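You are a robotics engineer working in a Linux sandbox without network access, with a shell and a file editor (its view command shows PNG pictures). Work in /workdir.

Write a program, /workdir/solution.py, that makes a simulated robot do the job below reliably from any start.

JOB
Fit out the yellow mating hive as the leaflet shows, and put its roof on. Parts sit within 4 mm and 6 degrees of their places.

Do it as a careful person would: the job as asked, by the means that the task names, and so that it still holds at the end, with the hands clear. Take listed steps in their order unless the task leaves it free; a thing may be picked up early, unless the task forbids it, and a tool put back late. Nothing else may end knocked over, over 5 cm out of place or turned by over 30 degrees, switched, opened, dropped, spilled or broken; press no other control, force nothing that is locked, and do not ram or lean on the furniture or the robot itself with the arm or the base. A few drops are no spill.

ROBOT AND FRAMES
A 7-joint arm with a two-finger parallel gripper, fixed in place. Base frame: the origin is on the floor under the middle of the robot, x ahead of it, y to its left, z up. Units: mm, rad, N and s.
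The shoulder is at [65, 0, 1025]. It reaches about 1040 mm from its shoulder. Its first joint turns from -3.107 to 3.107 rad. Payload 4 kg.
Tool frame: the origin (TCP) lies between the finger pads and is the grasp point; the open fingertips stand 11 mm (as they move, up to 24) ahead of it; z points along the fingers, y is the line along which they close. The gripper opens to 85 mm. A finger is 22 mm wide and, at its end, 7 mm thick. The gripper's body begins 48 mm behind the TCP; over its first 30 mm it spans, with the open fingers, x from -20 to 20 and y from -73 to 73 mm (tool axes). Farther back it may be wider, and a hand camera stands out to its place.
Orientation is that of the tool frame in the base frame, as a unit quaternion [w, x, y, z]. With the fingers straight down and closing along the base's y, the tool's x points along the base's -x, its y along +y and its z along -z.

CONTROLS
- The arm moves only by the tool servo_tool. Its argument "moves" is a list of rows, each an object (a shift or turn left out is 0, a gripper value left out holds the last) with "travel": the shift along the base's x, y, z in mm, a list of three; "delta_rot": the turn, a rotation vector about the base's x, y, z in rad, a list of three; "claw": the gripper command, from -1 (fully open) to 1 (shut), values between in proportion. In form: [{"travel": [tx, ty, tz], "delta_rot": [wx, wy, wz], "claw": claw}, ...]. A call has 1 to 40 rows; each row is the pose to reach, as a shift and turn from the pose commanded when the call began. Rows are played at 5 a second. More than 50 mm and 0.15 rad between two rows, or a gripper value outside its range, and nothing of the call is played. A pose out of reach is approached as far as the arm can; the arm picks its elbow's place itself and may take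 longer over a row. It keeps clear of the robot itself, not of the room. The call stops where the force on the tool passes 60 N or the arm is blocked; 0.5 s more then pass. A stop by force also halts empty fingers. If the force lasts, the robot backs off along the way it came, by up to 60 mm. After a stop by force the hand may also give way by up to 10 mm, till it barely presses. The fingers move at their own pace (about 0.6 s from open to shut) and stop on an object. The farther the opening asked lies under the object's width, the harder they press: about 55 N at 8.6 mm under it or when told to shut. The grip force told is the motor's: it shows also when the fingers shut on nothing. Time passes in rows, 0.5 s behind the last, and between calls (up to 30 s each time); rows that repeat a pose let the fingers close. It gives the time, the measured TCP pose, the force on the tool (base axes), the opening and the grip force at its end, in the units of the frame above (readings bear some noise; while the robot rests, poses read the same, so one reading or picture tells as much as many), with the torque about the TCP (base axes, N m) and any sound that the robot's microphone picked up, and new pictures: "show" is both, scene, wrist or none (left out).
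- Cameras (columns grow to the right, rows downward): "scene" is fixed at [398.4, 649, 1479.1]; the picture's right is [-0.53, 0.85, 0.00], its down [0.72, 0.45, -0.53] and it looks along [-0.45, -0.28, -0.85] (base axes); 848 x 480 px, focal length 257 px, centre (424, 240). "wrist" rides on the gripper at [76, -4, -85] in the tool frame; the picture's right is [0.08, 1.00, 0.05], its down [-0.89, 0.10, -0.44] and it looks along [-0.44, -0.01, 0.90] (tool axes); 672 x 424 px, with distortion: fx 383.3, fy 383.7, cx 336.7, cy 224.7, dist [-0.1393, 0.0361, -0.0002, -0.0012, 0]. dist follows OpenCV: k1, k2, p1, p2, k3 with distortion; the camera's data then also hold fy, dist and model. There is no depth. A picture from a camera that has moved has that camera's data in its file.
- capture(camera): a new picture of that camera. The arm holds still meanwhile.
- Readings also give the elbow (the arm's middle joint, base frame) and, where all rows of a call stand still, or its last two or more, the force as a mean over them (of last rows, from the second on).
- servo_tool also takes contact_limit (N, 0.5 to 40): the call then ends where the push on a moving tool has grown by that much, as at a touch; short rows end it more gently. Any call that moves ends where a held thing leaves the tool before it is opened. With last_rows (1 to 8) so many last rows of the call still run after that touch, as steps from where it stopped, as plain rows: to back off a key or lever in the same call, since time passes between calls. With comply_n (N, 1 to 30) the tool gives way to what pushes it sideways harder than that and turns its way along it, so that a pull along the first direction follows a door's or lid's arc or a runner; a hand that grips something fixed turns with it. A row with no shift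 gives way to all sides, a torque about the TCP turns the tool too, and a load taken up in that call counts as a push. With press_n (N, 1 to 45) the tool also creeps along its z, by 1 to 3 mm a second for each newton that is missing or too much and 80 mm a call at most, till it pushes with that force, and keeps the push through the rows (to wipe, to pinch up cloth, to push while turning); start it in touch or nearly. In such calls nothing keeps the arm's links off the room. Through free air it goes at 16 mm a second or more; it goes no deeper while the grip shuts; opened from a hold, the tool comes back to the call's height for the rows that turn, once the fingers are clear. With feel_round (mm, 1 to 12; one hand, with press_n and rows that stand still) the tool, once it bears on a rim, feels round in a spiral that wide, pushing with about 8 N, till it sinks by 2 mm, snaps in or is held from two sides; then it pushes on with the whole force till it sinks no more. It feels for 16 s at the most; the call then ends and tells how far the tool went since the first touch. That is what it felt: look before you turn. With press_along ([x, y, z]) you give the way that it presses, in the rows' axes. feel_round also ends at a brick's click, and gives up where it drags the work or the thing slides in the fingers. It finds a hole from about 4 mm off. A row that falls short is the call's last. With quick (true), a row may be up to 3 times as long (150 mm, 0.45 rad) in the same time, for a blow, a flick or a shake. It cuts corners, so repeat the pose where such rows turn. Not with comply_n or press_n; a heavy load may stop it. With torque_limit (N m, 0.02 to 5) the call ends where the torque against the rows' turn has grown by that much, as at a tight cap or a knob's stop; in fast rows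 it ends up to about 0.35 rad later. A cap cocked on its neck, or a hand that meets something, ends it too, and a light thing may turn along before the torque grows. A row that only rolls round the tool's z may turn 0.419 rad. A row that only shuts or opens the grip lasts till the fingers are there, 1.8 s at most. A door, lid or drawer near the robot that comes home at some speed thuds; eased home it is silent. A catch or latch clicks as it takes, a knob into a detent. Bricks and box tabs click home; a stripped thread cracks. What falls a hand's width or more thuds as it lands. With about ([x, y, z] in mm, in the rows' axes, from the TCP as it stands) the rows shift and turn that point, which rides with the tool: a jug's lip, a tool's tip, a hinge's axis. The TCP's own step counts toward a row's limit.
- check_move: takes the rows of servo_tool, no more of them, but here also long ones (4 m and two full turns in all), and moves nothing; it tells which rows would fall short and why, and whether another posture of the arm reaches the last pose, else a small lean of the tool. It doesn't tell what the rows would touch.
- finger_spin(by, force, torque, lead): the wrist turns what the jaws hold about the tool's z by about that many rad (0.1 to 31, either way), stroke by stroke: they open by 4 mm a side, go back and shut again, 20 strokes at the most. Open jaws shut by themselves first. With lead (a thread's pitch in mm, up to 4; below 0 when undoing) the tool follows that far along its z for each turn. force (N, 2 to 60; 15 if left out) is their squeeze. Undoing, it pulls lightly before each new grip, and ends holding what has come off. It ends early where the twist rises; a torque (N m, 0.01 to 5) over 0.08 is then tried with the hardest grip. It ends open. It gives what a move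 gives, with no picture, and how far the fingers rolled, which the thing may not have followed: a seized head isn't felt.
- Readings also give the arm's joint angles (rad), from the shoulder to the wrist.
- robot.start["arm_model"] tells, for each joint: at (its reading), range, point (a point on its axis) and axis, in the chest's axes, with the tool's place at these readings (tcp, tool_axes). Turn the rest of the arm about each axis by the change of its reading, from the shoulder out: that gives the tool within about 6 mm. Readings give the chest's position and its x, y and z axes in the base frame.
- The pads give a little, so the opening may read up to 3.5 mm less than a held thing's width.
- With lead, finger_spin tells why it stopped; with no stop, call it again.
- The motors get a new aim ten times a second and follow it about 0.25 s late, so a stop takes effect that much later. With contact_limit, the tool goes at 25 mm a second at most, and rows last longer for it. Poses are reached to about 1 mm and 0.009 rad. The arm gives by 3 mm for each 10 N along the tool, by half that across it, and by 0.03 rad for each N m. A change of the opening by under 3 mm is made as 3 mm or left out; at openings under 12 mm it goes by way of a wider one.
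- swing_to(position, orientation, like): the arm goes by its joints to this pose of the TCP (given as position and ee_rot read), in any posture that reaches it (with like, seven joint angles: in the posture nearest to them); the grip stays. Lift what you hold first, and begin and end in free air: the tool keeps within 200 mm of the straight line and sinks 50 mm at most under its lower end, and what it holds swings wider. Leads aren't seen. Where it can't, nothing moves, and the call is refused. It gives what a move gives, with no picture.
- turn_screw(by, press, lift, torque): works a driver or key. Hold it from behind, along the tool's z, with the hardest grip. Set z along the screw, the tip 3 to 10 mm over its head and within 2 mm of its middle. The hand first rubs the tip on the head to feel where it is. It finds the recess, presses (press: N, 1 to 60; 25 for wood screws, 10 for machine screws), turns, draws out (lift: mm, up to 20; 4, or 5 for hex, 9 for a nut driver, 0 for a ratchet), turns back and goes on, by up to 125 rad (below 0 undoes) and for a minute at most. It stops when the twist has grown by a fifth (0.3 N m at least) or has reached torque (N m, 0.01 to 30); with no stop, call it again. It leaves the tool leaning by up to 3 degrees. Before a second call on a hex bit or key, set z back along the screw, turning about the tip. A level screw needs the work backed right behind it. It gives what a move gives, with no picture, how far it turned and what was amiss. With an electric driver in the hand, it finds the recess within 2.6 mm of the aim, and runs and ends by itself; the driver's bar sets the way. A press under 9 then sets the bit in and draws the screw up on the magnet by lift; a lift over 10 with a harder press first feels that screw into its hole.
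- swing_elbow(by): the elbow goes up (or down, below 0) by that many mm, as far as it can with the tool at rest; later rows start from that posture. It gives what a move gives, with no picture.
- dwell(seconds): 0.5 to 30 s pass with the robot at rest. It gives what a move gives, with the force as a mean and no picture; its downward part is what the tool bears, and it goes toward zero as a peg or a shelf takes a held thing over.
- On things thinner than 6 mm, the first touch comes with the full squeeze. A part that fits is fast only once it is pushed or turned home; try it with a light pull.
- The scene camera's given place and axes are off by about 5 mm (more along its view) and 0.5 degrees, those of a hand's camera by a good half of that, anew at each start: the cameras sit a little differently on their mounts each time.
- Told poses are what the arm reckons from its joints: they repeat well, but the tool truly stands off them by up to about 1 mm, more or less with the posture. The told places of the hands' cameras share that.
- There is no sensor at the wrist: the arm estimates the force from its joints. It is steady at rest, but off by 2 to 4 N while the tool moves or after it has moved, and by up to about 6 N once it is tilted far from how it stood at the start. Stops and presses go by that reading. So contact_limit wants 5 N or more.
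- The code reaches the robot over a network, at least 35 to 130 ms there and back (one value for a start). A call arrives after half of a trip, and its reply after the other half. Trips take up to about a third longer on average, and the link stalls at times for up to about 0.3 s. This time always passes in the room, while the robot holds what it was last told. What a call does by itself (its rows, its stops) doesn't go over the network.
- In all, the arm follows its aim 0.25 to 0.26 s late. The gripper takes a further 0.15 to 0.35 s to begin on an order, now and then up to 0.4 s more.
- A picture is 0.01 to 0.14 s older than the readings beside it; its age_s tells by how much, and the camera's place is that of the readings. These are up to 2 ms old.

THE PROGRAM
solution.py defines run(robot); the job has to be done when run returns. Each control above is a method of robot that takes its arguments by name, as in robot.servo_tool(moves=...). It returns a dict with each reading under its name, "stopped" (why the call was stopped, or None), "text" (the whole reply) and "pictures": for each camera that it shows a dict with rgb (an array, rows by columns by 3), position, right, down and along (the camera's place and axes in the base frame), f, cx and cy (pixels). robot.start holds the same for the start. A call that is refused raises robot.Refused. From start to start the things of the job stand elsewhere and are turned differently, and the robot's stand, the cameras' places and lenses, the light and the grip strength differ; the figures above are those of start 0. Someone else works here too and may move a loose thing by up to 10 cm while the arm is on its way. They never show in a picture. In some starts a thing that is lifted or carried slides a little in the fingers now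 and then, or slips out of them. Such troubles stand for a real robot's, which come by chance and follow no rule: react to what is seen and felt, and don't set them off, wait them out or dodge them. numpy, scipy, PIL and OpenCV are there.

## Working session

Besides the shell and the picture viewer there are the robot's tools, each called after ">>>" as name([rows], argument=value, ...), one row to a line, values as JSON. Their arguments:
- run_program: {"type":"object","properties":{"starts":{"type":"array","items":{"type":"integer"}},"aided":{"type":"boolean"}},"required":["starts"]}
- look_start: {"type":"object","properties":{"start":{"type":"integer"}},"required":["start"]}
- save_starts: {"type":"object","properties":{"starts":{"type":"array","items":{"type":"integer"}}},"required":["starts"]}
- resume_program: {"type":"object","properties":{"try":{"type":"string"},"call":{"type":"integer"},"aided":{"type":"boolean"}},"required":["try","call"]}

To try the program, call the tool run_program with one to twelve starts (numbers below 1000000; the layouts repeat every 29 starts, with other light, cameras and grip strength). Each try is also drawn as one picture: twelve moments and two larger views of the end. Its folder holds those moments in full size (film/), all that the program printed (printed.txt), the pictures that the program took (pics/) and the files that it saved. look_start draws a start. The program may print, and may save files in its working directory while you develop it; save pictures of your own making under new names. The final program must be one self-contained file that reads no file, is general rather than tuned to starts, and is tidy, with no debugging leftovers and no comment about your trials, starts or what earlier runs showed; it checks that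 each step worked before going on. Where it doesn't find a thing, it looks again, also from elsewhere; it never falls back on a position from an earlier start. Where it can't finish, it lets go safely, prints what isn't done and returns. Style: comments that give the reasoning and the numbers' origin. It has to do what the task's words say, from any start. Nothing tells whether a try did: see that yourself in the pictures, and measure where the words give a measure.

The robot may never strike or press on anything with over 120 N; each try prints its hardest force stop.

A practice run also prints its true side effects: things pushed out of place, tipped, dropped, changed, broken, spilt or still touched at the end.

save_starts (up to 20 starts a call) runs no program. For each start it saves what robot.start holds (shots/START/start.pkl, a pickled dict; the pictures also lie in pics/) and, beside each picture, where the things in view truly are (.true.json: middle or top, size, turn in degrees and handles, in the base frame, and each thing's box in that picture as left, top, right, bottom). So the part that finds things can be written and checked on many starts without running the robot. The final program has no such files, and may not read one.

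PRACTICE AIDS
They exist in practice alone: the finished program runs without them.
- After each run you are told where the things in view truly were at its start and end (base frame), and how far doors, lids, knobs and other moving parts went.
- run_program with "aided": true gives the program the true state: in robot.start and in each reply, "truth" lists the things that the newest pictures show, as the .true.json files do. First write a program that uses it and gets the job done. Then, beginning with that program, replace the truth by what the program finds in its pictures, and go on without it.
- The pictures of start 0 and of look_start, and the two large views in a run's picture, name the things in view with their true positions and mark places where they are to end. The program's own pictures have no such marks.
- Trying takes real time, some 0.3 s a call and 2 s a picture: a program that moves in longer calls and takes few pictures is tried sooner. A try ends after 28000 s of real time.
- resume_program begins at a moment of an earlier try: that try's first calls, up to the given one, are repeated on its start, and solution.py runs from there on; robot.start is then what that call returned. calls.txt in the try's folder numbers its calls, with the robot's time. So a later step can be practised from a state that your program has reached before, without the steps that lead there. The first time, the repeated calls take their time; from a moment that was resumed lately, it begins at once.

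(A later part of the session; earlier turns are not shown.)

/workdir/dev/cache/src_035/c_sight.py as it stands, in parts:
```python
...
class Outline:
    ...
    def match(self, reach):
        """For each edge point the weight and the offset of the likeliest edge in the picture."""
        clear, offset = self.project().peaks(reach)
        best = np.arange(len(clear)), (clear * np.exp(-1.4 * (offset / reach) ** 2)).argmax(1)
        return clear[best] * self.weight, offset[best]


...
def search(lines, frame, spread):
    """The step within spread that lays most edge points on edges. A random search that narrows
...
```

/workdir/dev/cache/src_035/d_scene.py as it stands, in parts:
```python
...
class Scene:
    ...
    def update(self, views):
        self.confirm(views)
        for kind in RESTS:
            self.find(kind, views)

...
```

>>> run_program(starts=[58,68,72,73,74,75,76,77,78,79,80,81], aided=true)

```text
start 58: the program ran to its end; ended at 726 s after 327 calls; force stops 0; side effects: none; picture: runs/035_start58/film.png
truly, at the start (base frame, mm): hive body middle [354.0, 497.0, 800.0], turned -60.0 degrees; wax frame middle [109.0, 611.0, 808.0], turned 155.0 degrees; wax frame middle [158.0, 589.0, 808.0], turned 155.0 degrees; wax frame middle [206.0, 567.0, 808.0], turned 155.0 degrees; queen excluder middle [137.0, 821.0, 796.0], turned -35.0 degrees; entrance slide middle [-55.0, 610.0, 747.0], turned 53.0 degrees; fondant feeder middle [688.0, 114.0, 788.0], turned -15.0 degrees; crown board middle [518.0, 184.0, 753.0], turned 140.0 degrees; hive roof middle [609.0, 362.0, 769.0], turned -38.0 degrees
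truly, at the end (base frame, mm): hive body middle [354.0, 497.0, 800.0], turned -60.0 degrees; entrance slide middle [279.0, 498.0, 794.0], turned -60.0 degrees; hive roof middle [368.0, 503.0, 868.0], turned -60.0 degrees; frame stand middle [158.0, 589.0, 794.0], turned -25.0 degrees; mating hive leaflet middle [598.0, 674.0, 867.0], turned -52.0 degrees; slotted block middle [114.0, 788.0, 757.0], turned -35.0 degrees
The hive is fitted out and has its roof on.

start 68: the program ran to its end; ended at 641 s after 292 calls; force stops 0; side effects: none; picture: runs/035_start68/film.png
truly, at the start (base frame, mm): hive body middle [439.0, 344.0, 792.0], turned -58.0 degrees; wax frame middle [175.0, 434.0, 800.0], turned 119.0 degrees; wax frame middle [200.0, 388.0, 800.0], turned 119.0 degrees; wax frame middle [226.0, 341.0, 800.0], turned 119.0 degrees; queen excluder middle [162.0, 724.0, 788.0], turned -29.0 degrees; entrance slide middle [99.0, 575.0, 741.0], turned -12.0 degrees; fondant feeder middle [517.0, -176.0, 780.0], turned -106.0 degrees; crown board middle [475.0, 37.0, 745.0], turned -60.0 degrees; hive roof middle [711.0, 135.0, 761.0], turned 117.0 degrees; frame stand middle [200.0, 388.0, 786.0], turned -61.0 degrees; slotted block middle [158.0, 688.0, 749.0], turned -31.0 degrees
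truly, at the end (base frame, mm): hive body middle [439.0, 344.0, 792.0], turned -58.0 degrees; entrance slide middle [364.0, 343.0, 786.0], turned -58.0 degrees; hive roof middle [451.0, 352.0, 860.0], turned 122.0 degrees; mating hive leaflet middle [650.0, 568.0, 879.0], turned -59.0 degrees; frame stand middle [200.0, 388.0, 786.0], turned -61.0 degrees
The hive is fitted out and has its roof on.

start 72: the program ran to its end; ended at 953 s after 460 calls; force stops 0; side effects: none; picture: runs/035_start72/film.png
truly, at the start (base frame, mm): hive body middle [345.0, 444.0, 789.0], turned -139.0 degrees; wax frame middle [121.0, 570.0, 797.0], turned 125.0 degrees; wax frame middle [153.0, 526.0, 797.0], turned 125.0 degrees; wax frame middle [184.0, 481.0, 797.0], turned 125.0 degrees; queen excluder middle [139.0, 769.0, 786.0], turned -58.0 degrees; entrance slide middle [236.0, 679.0, 735.0], turned -98.0 degrees; fondant feeder middle [680.0, -22.0, 778.0], turned 79.0 degrees; crown board middle [399.0, 134.0, 741.0], turned -46.0 degrees; hive roof middle [580.0, 228.0, 758.0], turned -48.0 degrees
truly, at the end (base frame, mm): hive body middle [345.0, 444.0, 789.0], turned -139.0 degrees; entrance slide middle [331.0, 519.0, 783.0], turned -139.0 degrees; hive roof middle [355.0, 433.0, 860.0], turned 41.0 degrees; frame stand middle [153.0, 526.0, 783.0], turned -55.0 degrees; mating hive leaflet middle [605.0, 607.0, 860.0], turned -38.0 degrees
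Looking again, as the part has slipped out of the fingers.
Looking again, as the slide stops 22 mm above its place.
The hive is fitted out and has its roof on.

start 73: the program ran to its end; ended at 787 s after 364 calls; force stops 0; side effects: none; picture: runs/035_start73/film.png
truly, at the start (base frame, mm): hive body middle [452.0, 398.0, 785.0], turned -44.0 degrees; wax frame middle [183.0, 462.0, 793.0], turned 136.0 degrees; wax frame middle [220.0, 427.0, 793.0], turned 136.0 degrees; wax frame middle [257.0, 391.0, 793.0], turned 136.0 degrees; queen excluder middle [136.0, 680.0, 782.0], turned -36.0 degrees; entrance slide middle [111.0, 745.0, 737.0], turned -98.0 degrees; fondant feeder middle [714.0, -117.0, 774.0], turned 13.0 degrees; crown board middle [447.0, 57.0, 740.0], turned -36.0 degrees; hive roof middle [643.0, 129.0, 756.0], turned 119.0 degrees; frame stand middle [220.0, 427.0, 780.0], turned -44.0 degrees
truly, at the end (base frame, mm): hive body middle [452.0, 399.0, 785.0], turned -44.0 degrees; hive roof middle [461.0, 409.0, 851.0], turned 136.0 degrees; mating hive leaflet middle [709.0, 461.0, 860.0], turned -49.0 degrees; frame stand middle [220.0, 427.0, 780.0], turned -44.0 degrees
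Looking again, as the part has slipped out of the fingers.
The hive is fitted out and has its roof on.

start 74: the program ran to its end; ended at 809 s after 361 calls; force stops 0; side effects: none; picture: runs/035_start74/film.png
truly, at the start (base frame, mm): hive body middle [470.0, 469.0, 801.0], turned -37.0 degrees; wax frame middle [205.0, 593.0, 808.0], turned 100.0 degrees; wax frame middle [214.0, 542.0, 808.0], turned 100.0 degrees; wax frame middle [222.0, 491.0, 808.0], turned 100.0 degrees; queen excluder middle [14.0, 620.0, 797.0], turned -41.0 degrees; entrance slide middle [296.0, 423.0, 749.0], turned -47.0 degrees; fondant feeder middle [742.0, 153.0, 789.0], turned 114.0 degrees; crown board middle [512.0, 123.0, 755.0], turned -28.0 degrees; hive roof middle [618.0, 324.0, 771.0], turned -133.0 degrees; frame stand middle [214.0, 542.0, 795.0], turned -80.0 degrees; slotted block middle [-13.0, 591.0, 759.0], turned -41.0 degrees
truly, at the end (base frame, mm): hive body middle [469.0, 471.0, 801.0], turned -37.0 degrees; hive roof middle [477.0, 483.0, 867.0], turned -37.0 degrees; mating hive leaflet middle [515.0, 697.0, 871.0], turned -41.0 degrees; frame stand middle [214.0, 542.0, 795.0], turned -80.0 degrees
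Looking again, as the part has slipped out of the fingers.
The hive is fitted out and has its roof on.

start 75: the program ran to its end; ended at 851 s after 378 calls; force stops 0; side effects: none; picture: runs/035_start75/film.png
truly, at the start (base frame, mm): hive body middle [280.0, 417.0, 801.0], turned 81.0 degrees; wax frame middle [58.0, 604.0, 808.0], turned 152.0 degrees; wax frame middle [103.0, 580.0, 808.0], turned 152.0 degrees; wax frame middle [148.0, 556.0, 808.0], turned 152.0 degrees; queen excluder middle [5.0, 731.0, 797.0], turned -40.0 degrees; entrance slide middle [-201.0, 574.0, 750.0], turned 48.0 degrees; fondant feeder middle [620.0, 141.0, 789.0], turned 61.0 degrees; crown board middle [455.0, 204.0, 756.0], turned -40.0 degrees; hive roof middle [566.0, 336.0, 771.0], turned 148.0 degrees; frame stand middle [103.0, 580.0, 795.0], turned -28.0 degrees; slotted block middle [-20.0, 702.0, 760.0], turned -40.0 degrees
truly, at the end (base frame, mm): hive body middle [280.0, 415.0, 801.0], turned 81.0 degrees; hive roof middle [266.0, 417.0, 866.0], turned -99.0 degrees; frame stand middle [103.0, 580.0, 795.0], turned -28.0 degrees
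Looking again, as the arm fell short of its aim.
The hive is fitted out and has its roof on.

start 76: the program ran to its end; ended at 1076 s after 521 calls; force stops 0; side effects: none; picture: runs/035_start76/film.png
truly, at the start (base frame, mm): hive body middle [493.0, 405.0, 796.0], turned 152.0 degrees; wax frame middle [211.0, 497.0, 804.0], turned -43.0 degrees; wax frame middle [249.0, 462.0, 804.0], turned 137.0 degrees; wax frame middle [286.0, 426.0, 804.0], turned 137.0 degrees; queen excluder middle [174.0, 708.0, 793.0], turned -58.0 degrees; entrance slide middle [110.0, 717.0, 756.0], turned -46.0 degrees; fondant feeder middle [570.0, 46.0, 785.0], turned -108.0 degrees; crown board middle [420.0, 200.0, 751.0], turned 137.0 degrees; hive roof middle [699.0, 164.0, 767.0], turned -47.0 degrees; frame stand middle [249.0, 462.0, 791.0], turned -43.0 degrees
truly, at the end (base frame, mm): hive body middle [494.0, 405.0, 796.0], turned 152.0 degrees; wax frame middle [487.0, 393.0, 803.0], turned -28.0 degrees; wax frame middle [520.0, 375.0, 803.0], turned 152.0 degrees; wax frame middle [554.0, 358.0, 803.0], turned 152.0 degrees; queen excluder middle [463.0, 405.0, 797.0], turned 152.0 degrees; entrance slide middle [111.0, 716.0, 755.0], turned -45.0 degrees; fondant feeder middle [431.0, 423.0, 794.0], turned 152.0 degrees; crown board middle [420.0, 200.0, 751.0], turned 137.0 degrees; hive roof middle [699.0, 164.0, 767.0], turned -47.0 degrees; slotted block middle [143.0, 683.0, 755.0], turned -56.0 degrees; frame stand middle [249.0, 462.0, 791.0], turned -43.0 degrees
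Looking again, as the fingers shut to 0.0 mm on the slide.
Looking again, as the fingers shut to 0.0 mm on the slide.
Looking again, as the fingers shut to 0.0 mm on the slide.
Looking again, as the fingers shut to 0.0 mm on the slide.
Looking again, as the fingers shut to 0.0 mm on the slide.
Looking again, as the fingers shut to 0.0 mm on the slide.
Looking again, as the fingers shut to 0.0 mm on the slide.
Looking again, as the fingers shut to 0.0 mm on the slide.
Looking again, as the fingers shut to 0.0 mm on the slide.
Not done, as the fingers shut to 0.0 mm on the slide. Still to be fitted: slide, crown board, roof.

start 77: the program ran to its end; ended at 687 s after 308 calls; force stops 0; side effects: none; picture: runs/035_start77/film.png
truly, at the start (base frame, mm): hive body middle [538.0, 95.0, 794.0], turned -88.0 degrees; wax frame middle [453.0, 381.0, 802.0], turned 88.0 degrees; wax frame middle [451.0, 329.0, 802.0], turned 88.0 degrees; wax frame middle [449.0, 276.0, 802.0], turned 88.0 degrees; queen excluder middle [477.0, 541.0, 791.0], turned -78.0 degrees; entrance slide middle [608.0, 307.0, 742.0], turned -161.0 degrees; fondant feeder middle [500.0, -348.0, 783.0], turned 19.0 degrees; crown board middle [424.0, -120.0, 748.0], turned -69.0 degrees; hive roof middle [698.0, -182.0, 764.0], turned -125.0 degrees; frame stand middle [451.0, 329.0, 788.0], turned -92.0 degrees; slotted block middle [437.0, 534.0, 752.0], turned -78.0 degrees
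truly, at the end (base frame, mm): hive body middle [539.0, 95.0, 794.0], turned -89.0 degrees; entrance slide middle [475.0, 131.0, 788.0], turned -88.0 degrees; hive roof middle [554.0, 95.0, 861.0], turned -89.0 degrees; mating hive leaflet middle [787.0, 215.0, 866.0], turned -93.0 degrees; frame stand middle [451.0, 328.0, 788.0], turned -92.0 degrees
Looking again, as the arm has no free way there.
The hive is fitted out and has its roof on.

start 78: the program ran to its end; ended at 966 s after 439 calls; force stops 0; side effects: none; picture: runs/035_start78/film.png
truly, at the start (base frame, mm): hive body middle [387.0, 422.0, 807.0], turned 132.0 degrees; wax frame middle [97.0, 467.0, 815.0], turned 139.0 degrees; wax frame middle [138.0, 431.0, 815.0], turned -39.0 degrees; wax frame middle [178.0, 395.0, 815.0], turned 139.0 degrees; queen excluder middle [64.0, 597.0, 803.0], turned -70.0 degrees; entrance slide middle [176.0, 645.0, 753.0], turned 157.0 degrees; fondant feeder middle [741.0, 152.0, 795.0], turned -90.0 degrees; crown board middle [523.0, 66.0, 759.0], turned -43.0 degrees; hive roof middle [632.0, 292.0, 776.0], turned -127.0 degrees
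truly, at the end (base frame, mm): hive body middle [387.0, 422.0, 807.0], turned 132.0 degrees; entrance slide middle [462.0, 436.0, 801.0], turned 132.0 degrees; hive roof middle [377.0, 411.0, 876.0], turned 132.0 degrees; frame stand middle [137.0, 430.0, 801.0], turned -41.0 degrees; mating hive leaflet middle [646.0, 598.0, 881.0], turned -43.0 degrees
Looking again, as the part has slipped out of the fingers.
Looking again, as the slide does not show where it was expected.
The hive is fitted out and has its roof on.

start 79: the program ran to its end; ended at 1076 s after 455 calls; force stops 0; side effects: none; picture: runs/035_start79/film.png
truly, at the start (base frame, mm): hive body middle [406.0, 349.0, 792.0], turned -122.0 degrees; wax frame middle [171.0, 618.0, 800.0], turned 109.0 degrees; wax frame middle [189.0, 566.0, 800.0], turned 109.0 degrees; wax frame middle [207.0, 515.0, 800.0], turned 109.0 degrees; queen excluder middle [188.0, 777.0, 789.0], turned -45.0 degrees; entrance slide middle [140.0, 841.0, 739.0], turned -10.0 degrees; fondant feeder middle [598.0, -141.0, 781.0], turned 156.0 degrees; crown board middle [482.0, 82.0, 745.0], turned 127.0 degrees; hive roof middle [672.0, 178.0, 761.0], turned -68.0 degrees
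truly, at the end (base frame, mm): hive body middle [406.0, 349.0, 792.0], turned -121.0 degrees; entrance slide middle [371.0, 417.0, 786.0], turned -121.0 degrees; hive roof middle [419.0, 342.0, 862.0], turned 59.0 degrees; frame stand middle [189.0, 566.0, 786.0], turned -71.0 degrees; mating hive leaflet middle [551.0, 632.0, 876.0], turned -53.0 degrees
Looking again, as the part has slipped out of the fingers.
Looking again, as the part has slipped out of the fingers.
Looking again, as the crown board does not show where it was expected.
Looking again, as the part has slipped out of the fingers.
The hive is fitted out and has its roof on.

start 80: the program ran to its end; ended at 782 s after 356 calls; force stops 0; side effects: none; picture: runs/035_start80/film.png
truly, at the start (base frame, mm): hive body middle [461.0, 326.0, 795.0], turned 4.0 degrees; wax frame middle [160.0, 403.0, 802.0], turned 133.0 degrees; wax frame middle [196.0, 365.0, 802.0], turned 133.0 degrees; wax frame middle [232.0, 327.0, 802.0], turned 133.0 degrees; queen excluder middle [230.0, 579.0, 791.0], turned -76.0 degrees; entrance slide middle [308.0, 473.0, 743.0], turned 135.0 degrees; fondant feeder middle [715.0, -197.0, 783.0], turned -36.0 degrees; crown board middle [491.0, -45.0, 749.0], turned -50.0 degrees; hive roof middle [659.0, 50.0, 765.0], turned -51.0 degrees
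truly, at the end (base frame, mm): hive body middle [462.0, 326.0, 795.0], turned 4.0 degrees; hive roof middle [462.0, 342.0, 862.0], turned 4.0 degrees; frame stand middle [196.0, 365.0, 789.0], turned -47.0 degrees; slotted block middle [191.0, 570.0, 753.0], turned -76.0 degrees; mating hive leaflet middle [710.0, 473.0, 868.0], turned -55.0 degrees
Looking again, as the part has slipped out of the fingers.
Looking again, as the feeder does not show where it was expected.
The hive is fitted out and has its roof on.

start 81: the program ran to its end; ended at 838 s after 371 calls; force stops 0; side effects: none; picture: runs/035_start81/film.png
truly, at the start (base frame, mm): hive body middle [451.0, 441.0, 798.0], turned -21.0 degrees; wax frame middle [191.0, 574.0, 806.0], turned 123.0 degrees; wax frame middle [219.0, 531.0, 806.0], turned 123.0 degrees; wax frame middle [247.0, 489.0, 806.0], turned 123.0 degrees; queen excluder middle [125.0, 762.0, 795.0], turned -57.0 degrees; entrance slide middle [307.0, 732.0, 748.0], turned -61.0 degrees; fondant feeder middle [673.0, 23.0, 787.0], turned 60.0 degrees; crown board middle [503.0, 202.0, 753.0], turned -62.0 degrees; hive roof middle [726.0, 265.0, 769.0], turned -37.0 degrees; frame stand middle [219.0, 531.0, 793.0], turned -57.0 degrees
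truly, at the end (base frame, mm): hive body middle [451.0, 441.0, 798.0], turned -21.0 degrees; entrance slide middle [395.0, 397.0, 793.0], turned -21.0 degrees; hive roof middle [456.0, 454.0, 863.0], turned 160.0 degrees; frame stand middle [219.0, 531.0, 793.0], turned -57.0 degrees
Looking again, as the part has slipped out of the fingers.
Looking again, as the roof does not show where it was expected.
The hive is fitted out and has its roof on.
```

```bash
cd /workdir; cat > dev/lg.sh <<'E'
#!/bin/sh
for d in /workdir/runs/$1_start${2:-*}; do python3 - $d <<'P'
import sys,re
out=['== '+sys.argv[1].split('start')[1]]
for l in open(sys.argv[1]+'/log.txt'):
    l=l.strip()
    if l.startswith('fit'): last=re.sub(r' \[[^]]*\]| tilt.*','',l)
    if l.startswith('INSTALL'): out.append('|'+l.split()[1][:2])
    elif l.startswith('choose') and 'lean' in l:
        m=re.match(r'(-?\w+)\+(-?\w+)',l.split()[1]); out.append('>'+l.split()[-1][:1]+('(%s)'%l.split()[1] if min(float(m[1]),float(m[2]))<45 else '')+'S'*('SCOOP' in l))
    elif l.startswith('height'): out.append('%.0f'%float(l.split()[1]))
    elif 'TOUCH' in l or 'left the tool' in l: pass
    elif l.startswith('TROUBLE'): out.append('!!'+(last if 'not show' in l else 'SLIP' if 'slipped' in l else l[8:60])+'!!')
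    elif l.startswith('#') and not re.search(r'w [\d.]+$',l): out.append('<'+l.split()[0]+l.split(' w ')[1][4:80].replace('stopped in row','').replace('the arm was ','')+'>')
    elif l.startswith('hold'):
        v=[float(x) for x in re.findall(r'-?[\d.]+',l)][:6]
        if max(map(abs,v[:3]))>2.5 or max(map(abs,v[3:]))>1.5: out.append('hold(%.0f,%.0f,%.0f|%.0f)'%(*v[:3],max(v[3:],key=abs)))
    elif l.startswith('hunt'):
        w=l.split(); e=re.search(r'ERR ([-\d.,]+)/\S+ tilt (\S+)(.*)',l); out.append('%s(%s o%s T%s %s)'%(w[0],w[4][1:4],l.split('off ')[1].split()[0],l.split('tilt ')[1].split()[0],'e%.0f T%s%s'%(max(abs(float(x)) for x in e[1].split(',')),e[2],e[3]) if e else ''))
    elif l.startswith('update '):
        u=[x.strip() for x in l[7:].split(';') if x and ('False' in x or int(x.split()[-1])>8)]
        if u: out.append('update(%s)'%'; '.join(u))
    elif l.startswith(('DROPPED','DRAG')): out.append(l[:4])
    elif l.startswith('END') or 'Error' in l: out.append(l[:100])
print(*out)
P
done
E
dev/lg.sh 035
```

```text
== 58 |ex >h 1 |fe >h 1 |fr >h 5 |fr >h -1 |fr >h 0 |sl >N 0 >b hold(1,-0,-4|0) 1 >h -0 |cr >h 0 |ro >h -0 END real 719 cpu 82 calls 327
== 68 |ex >h hold(0,0,-5|0) 18 |fe >h 1 |fr >h 5 |fr >h -1 |fr >h -0 |sl >b -0 >h -0 |cr >h -0 |ro >h hold(0,0,-10|-0) 0 END real 626 cpu 72 calls 292
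== 72 |ex >h hold(-2,-0,-6|4) -1 |fe >h !!SLIP!! hunt0(.21 o4 T0 e1 T0) >h 1 |fr >h 4 |fr >h -1 |fr >h -0 |sl >b hold(-0,-0,-5|0) 22 22 22 22 22 22 22 22 22 23 22 23 21 22 !!the slide stops 22 mm above its place!! 1 >b 0 >h 0 |cr >h hold(0,-1,-10|0) -1 |ro >h -0 END real 891 cpu 110 calls 457
== 73 |ex >h 0 |fe >h 0 |fr >h hold(-0,0,-5|-0) 0 |fr >h 0 |fr >h -0 |sl >N(43+71) 0 >b hold(8,-0,-6|-3) 0 >h hold(1,-0,-6|2) hold(1,-0,-1|-2) -2 |cr >h 0 |ro >h !!SLIP!! hunt0(.15 o32 T1 e1 T0) >h 6 hold(0,-0,-6|1) 0 END real 778 cpu 105 calls 364
== 74 |ex >h 1 |fe >h 0 |fr >h 4 |fr >h -0 |fr >h -0 |sl >b !!SLIP!! hunt0(.11 o196 T75 e1 T76) hunt1(.22 o0 T76 e1 T76) >b 2 >h 0 |cr >h 1 |ro >h hold(-0,-0,-4|0) -0 END real 780 cpu 107 calls 361
== 75 !!the hive was not found!! |ex >h 0 |fe >h 0 |fr >h 4 |fr >h -0 |fr >h 0 |sl >b <#206 out of reach, approached as far as the arm can: row 2 (row 2: the arm would> !!the arm fell short of its aim!! 0 >b 1 >h -0 |cr >h 0 |ro >h -0 END real 808 cpu 101 calls 375
== 76 |ex >h 0 |fe >h 0 |fr >h 4 |fr >h -1 |fr >h -1 |sl >b !!the fingers shut to 0.0 mm on the slide!! >b !!the fingers shut to 0.0 mm on the slide!! >b !!the fingers shut to 0.0 mm on the slide!! >b !!the fingers shut to 0.0 mm on the slide!! >b !!the fingers shut to 0.0 mm on the slide!! >b !!the fingers shut to 0.0 mm on the slide!! >b !!the fingers shut to 0.0 mm on the slide!! >b !!the fingers shut to 0.0 mm on the slide!! >b !!the fingers shut to 0.0 mm on the slide!! >b !!the fingers shut to 0.0 mm on the slide!! END real 855 cpu 84 calls 521
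== 77 |ex >h 0 |fe >h 0 |fr >h 5 |fr >h -1 |fr >h -1 |sl >b -0 !!the arm has no free way there!! >h -1 |cr >h -1 |ro >h -0 END real 693 cpu 76 calls 308
== 78 |ex >h 0 |fe >h 0 |fr >h 5 |fr >h 0 |fr >h 0 |sl >b -0 >h !!SLIP!! hunt0(.14 o85 T90 e2 T90) >N 0 >b !!fit53 slide r.take 0.67(84) 0.66(71) 0.03(98) ERR -50.7,52.2,1.4/0.1!! update(slide True 0.71 moved 74) >N 4 >b 1 >h -1 |cr >h hold(0,-1,-7|0) 2 |ro >h hold(0,-0,-7|0) -0 END real 881 cpu 104 calls 438
== 79 |ex >h hold(-5,-0,-6|2) 3 |fe >h hold(-0,-0,-3|-0) 0 |fr >h 5 |fr >h -0 |fr >h -0 |sl >b !!SLIP!! hunt0(.14 o35 T89 e1 T90) >N(48+33) 1 >h hold(-2,0,-0|4) 0 |cr >h !!SLIP!! hunt1( o2 T0 e1 T0) >h !!fit56 crown board r.take 0.78(230) 0.83(230) 0.08(180) ERR 53.2,38.7,-0.4/1.2!! update(crown board False 0.13 moved 0) hunt2( o67 T1 e1 T0) >h !!SLIP!! hunt3( o1 T0 e0 T0) >h 3 2 2 |ro >h -1 END real 989 cpu 154 calls 455
== 80 |ex >h 1 |fe >h !!SLIP!! hunt0(.17 o5 T0 e1 T0) >h !!fit11 feeder r.take 0.68(226) 0.72(250) 0.05(289) ERR 81.8,38.5,1.1/1.3!! update(feeder True 0.74 moved 90) >h hold(1,-0,-4|-0) 1 |fr >h 4 |fr >h -1 |fr >h -1 |sl >b hold(2,-0,-2|-2) 0 >h 0 |cr >h 0 |ro >h 0 END real 769 cpu 98 calls 356
== 81 |ex >h 0 |fe >h !!SLIP!! hunt0(.16 o13 T1 e1 T0) >h 1 |fr >h 5 |fr >h 0 |fr >h -2 |sl >b hold(0,0,-3|0) 21 21 0 >h -1 |cr >h 0 |ro >h !!fit69 roof r.take 0.79(296) 0.73(384) 0.27(191) ERR -0.8,1.0,0.3/-0.3!! >h -1 END real 809 cpu 99 calls 370
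```

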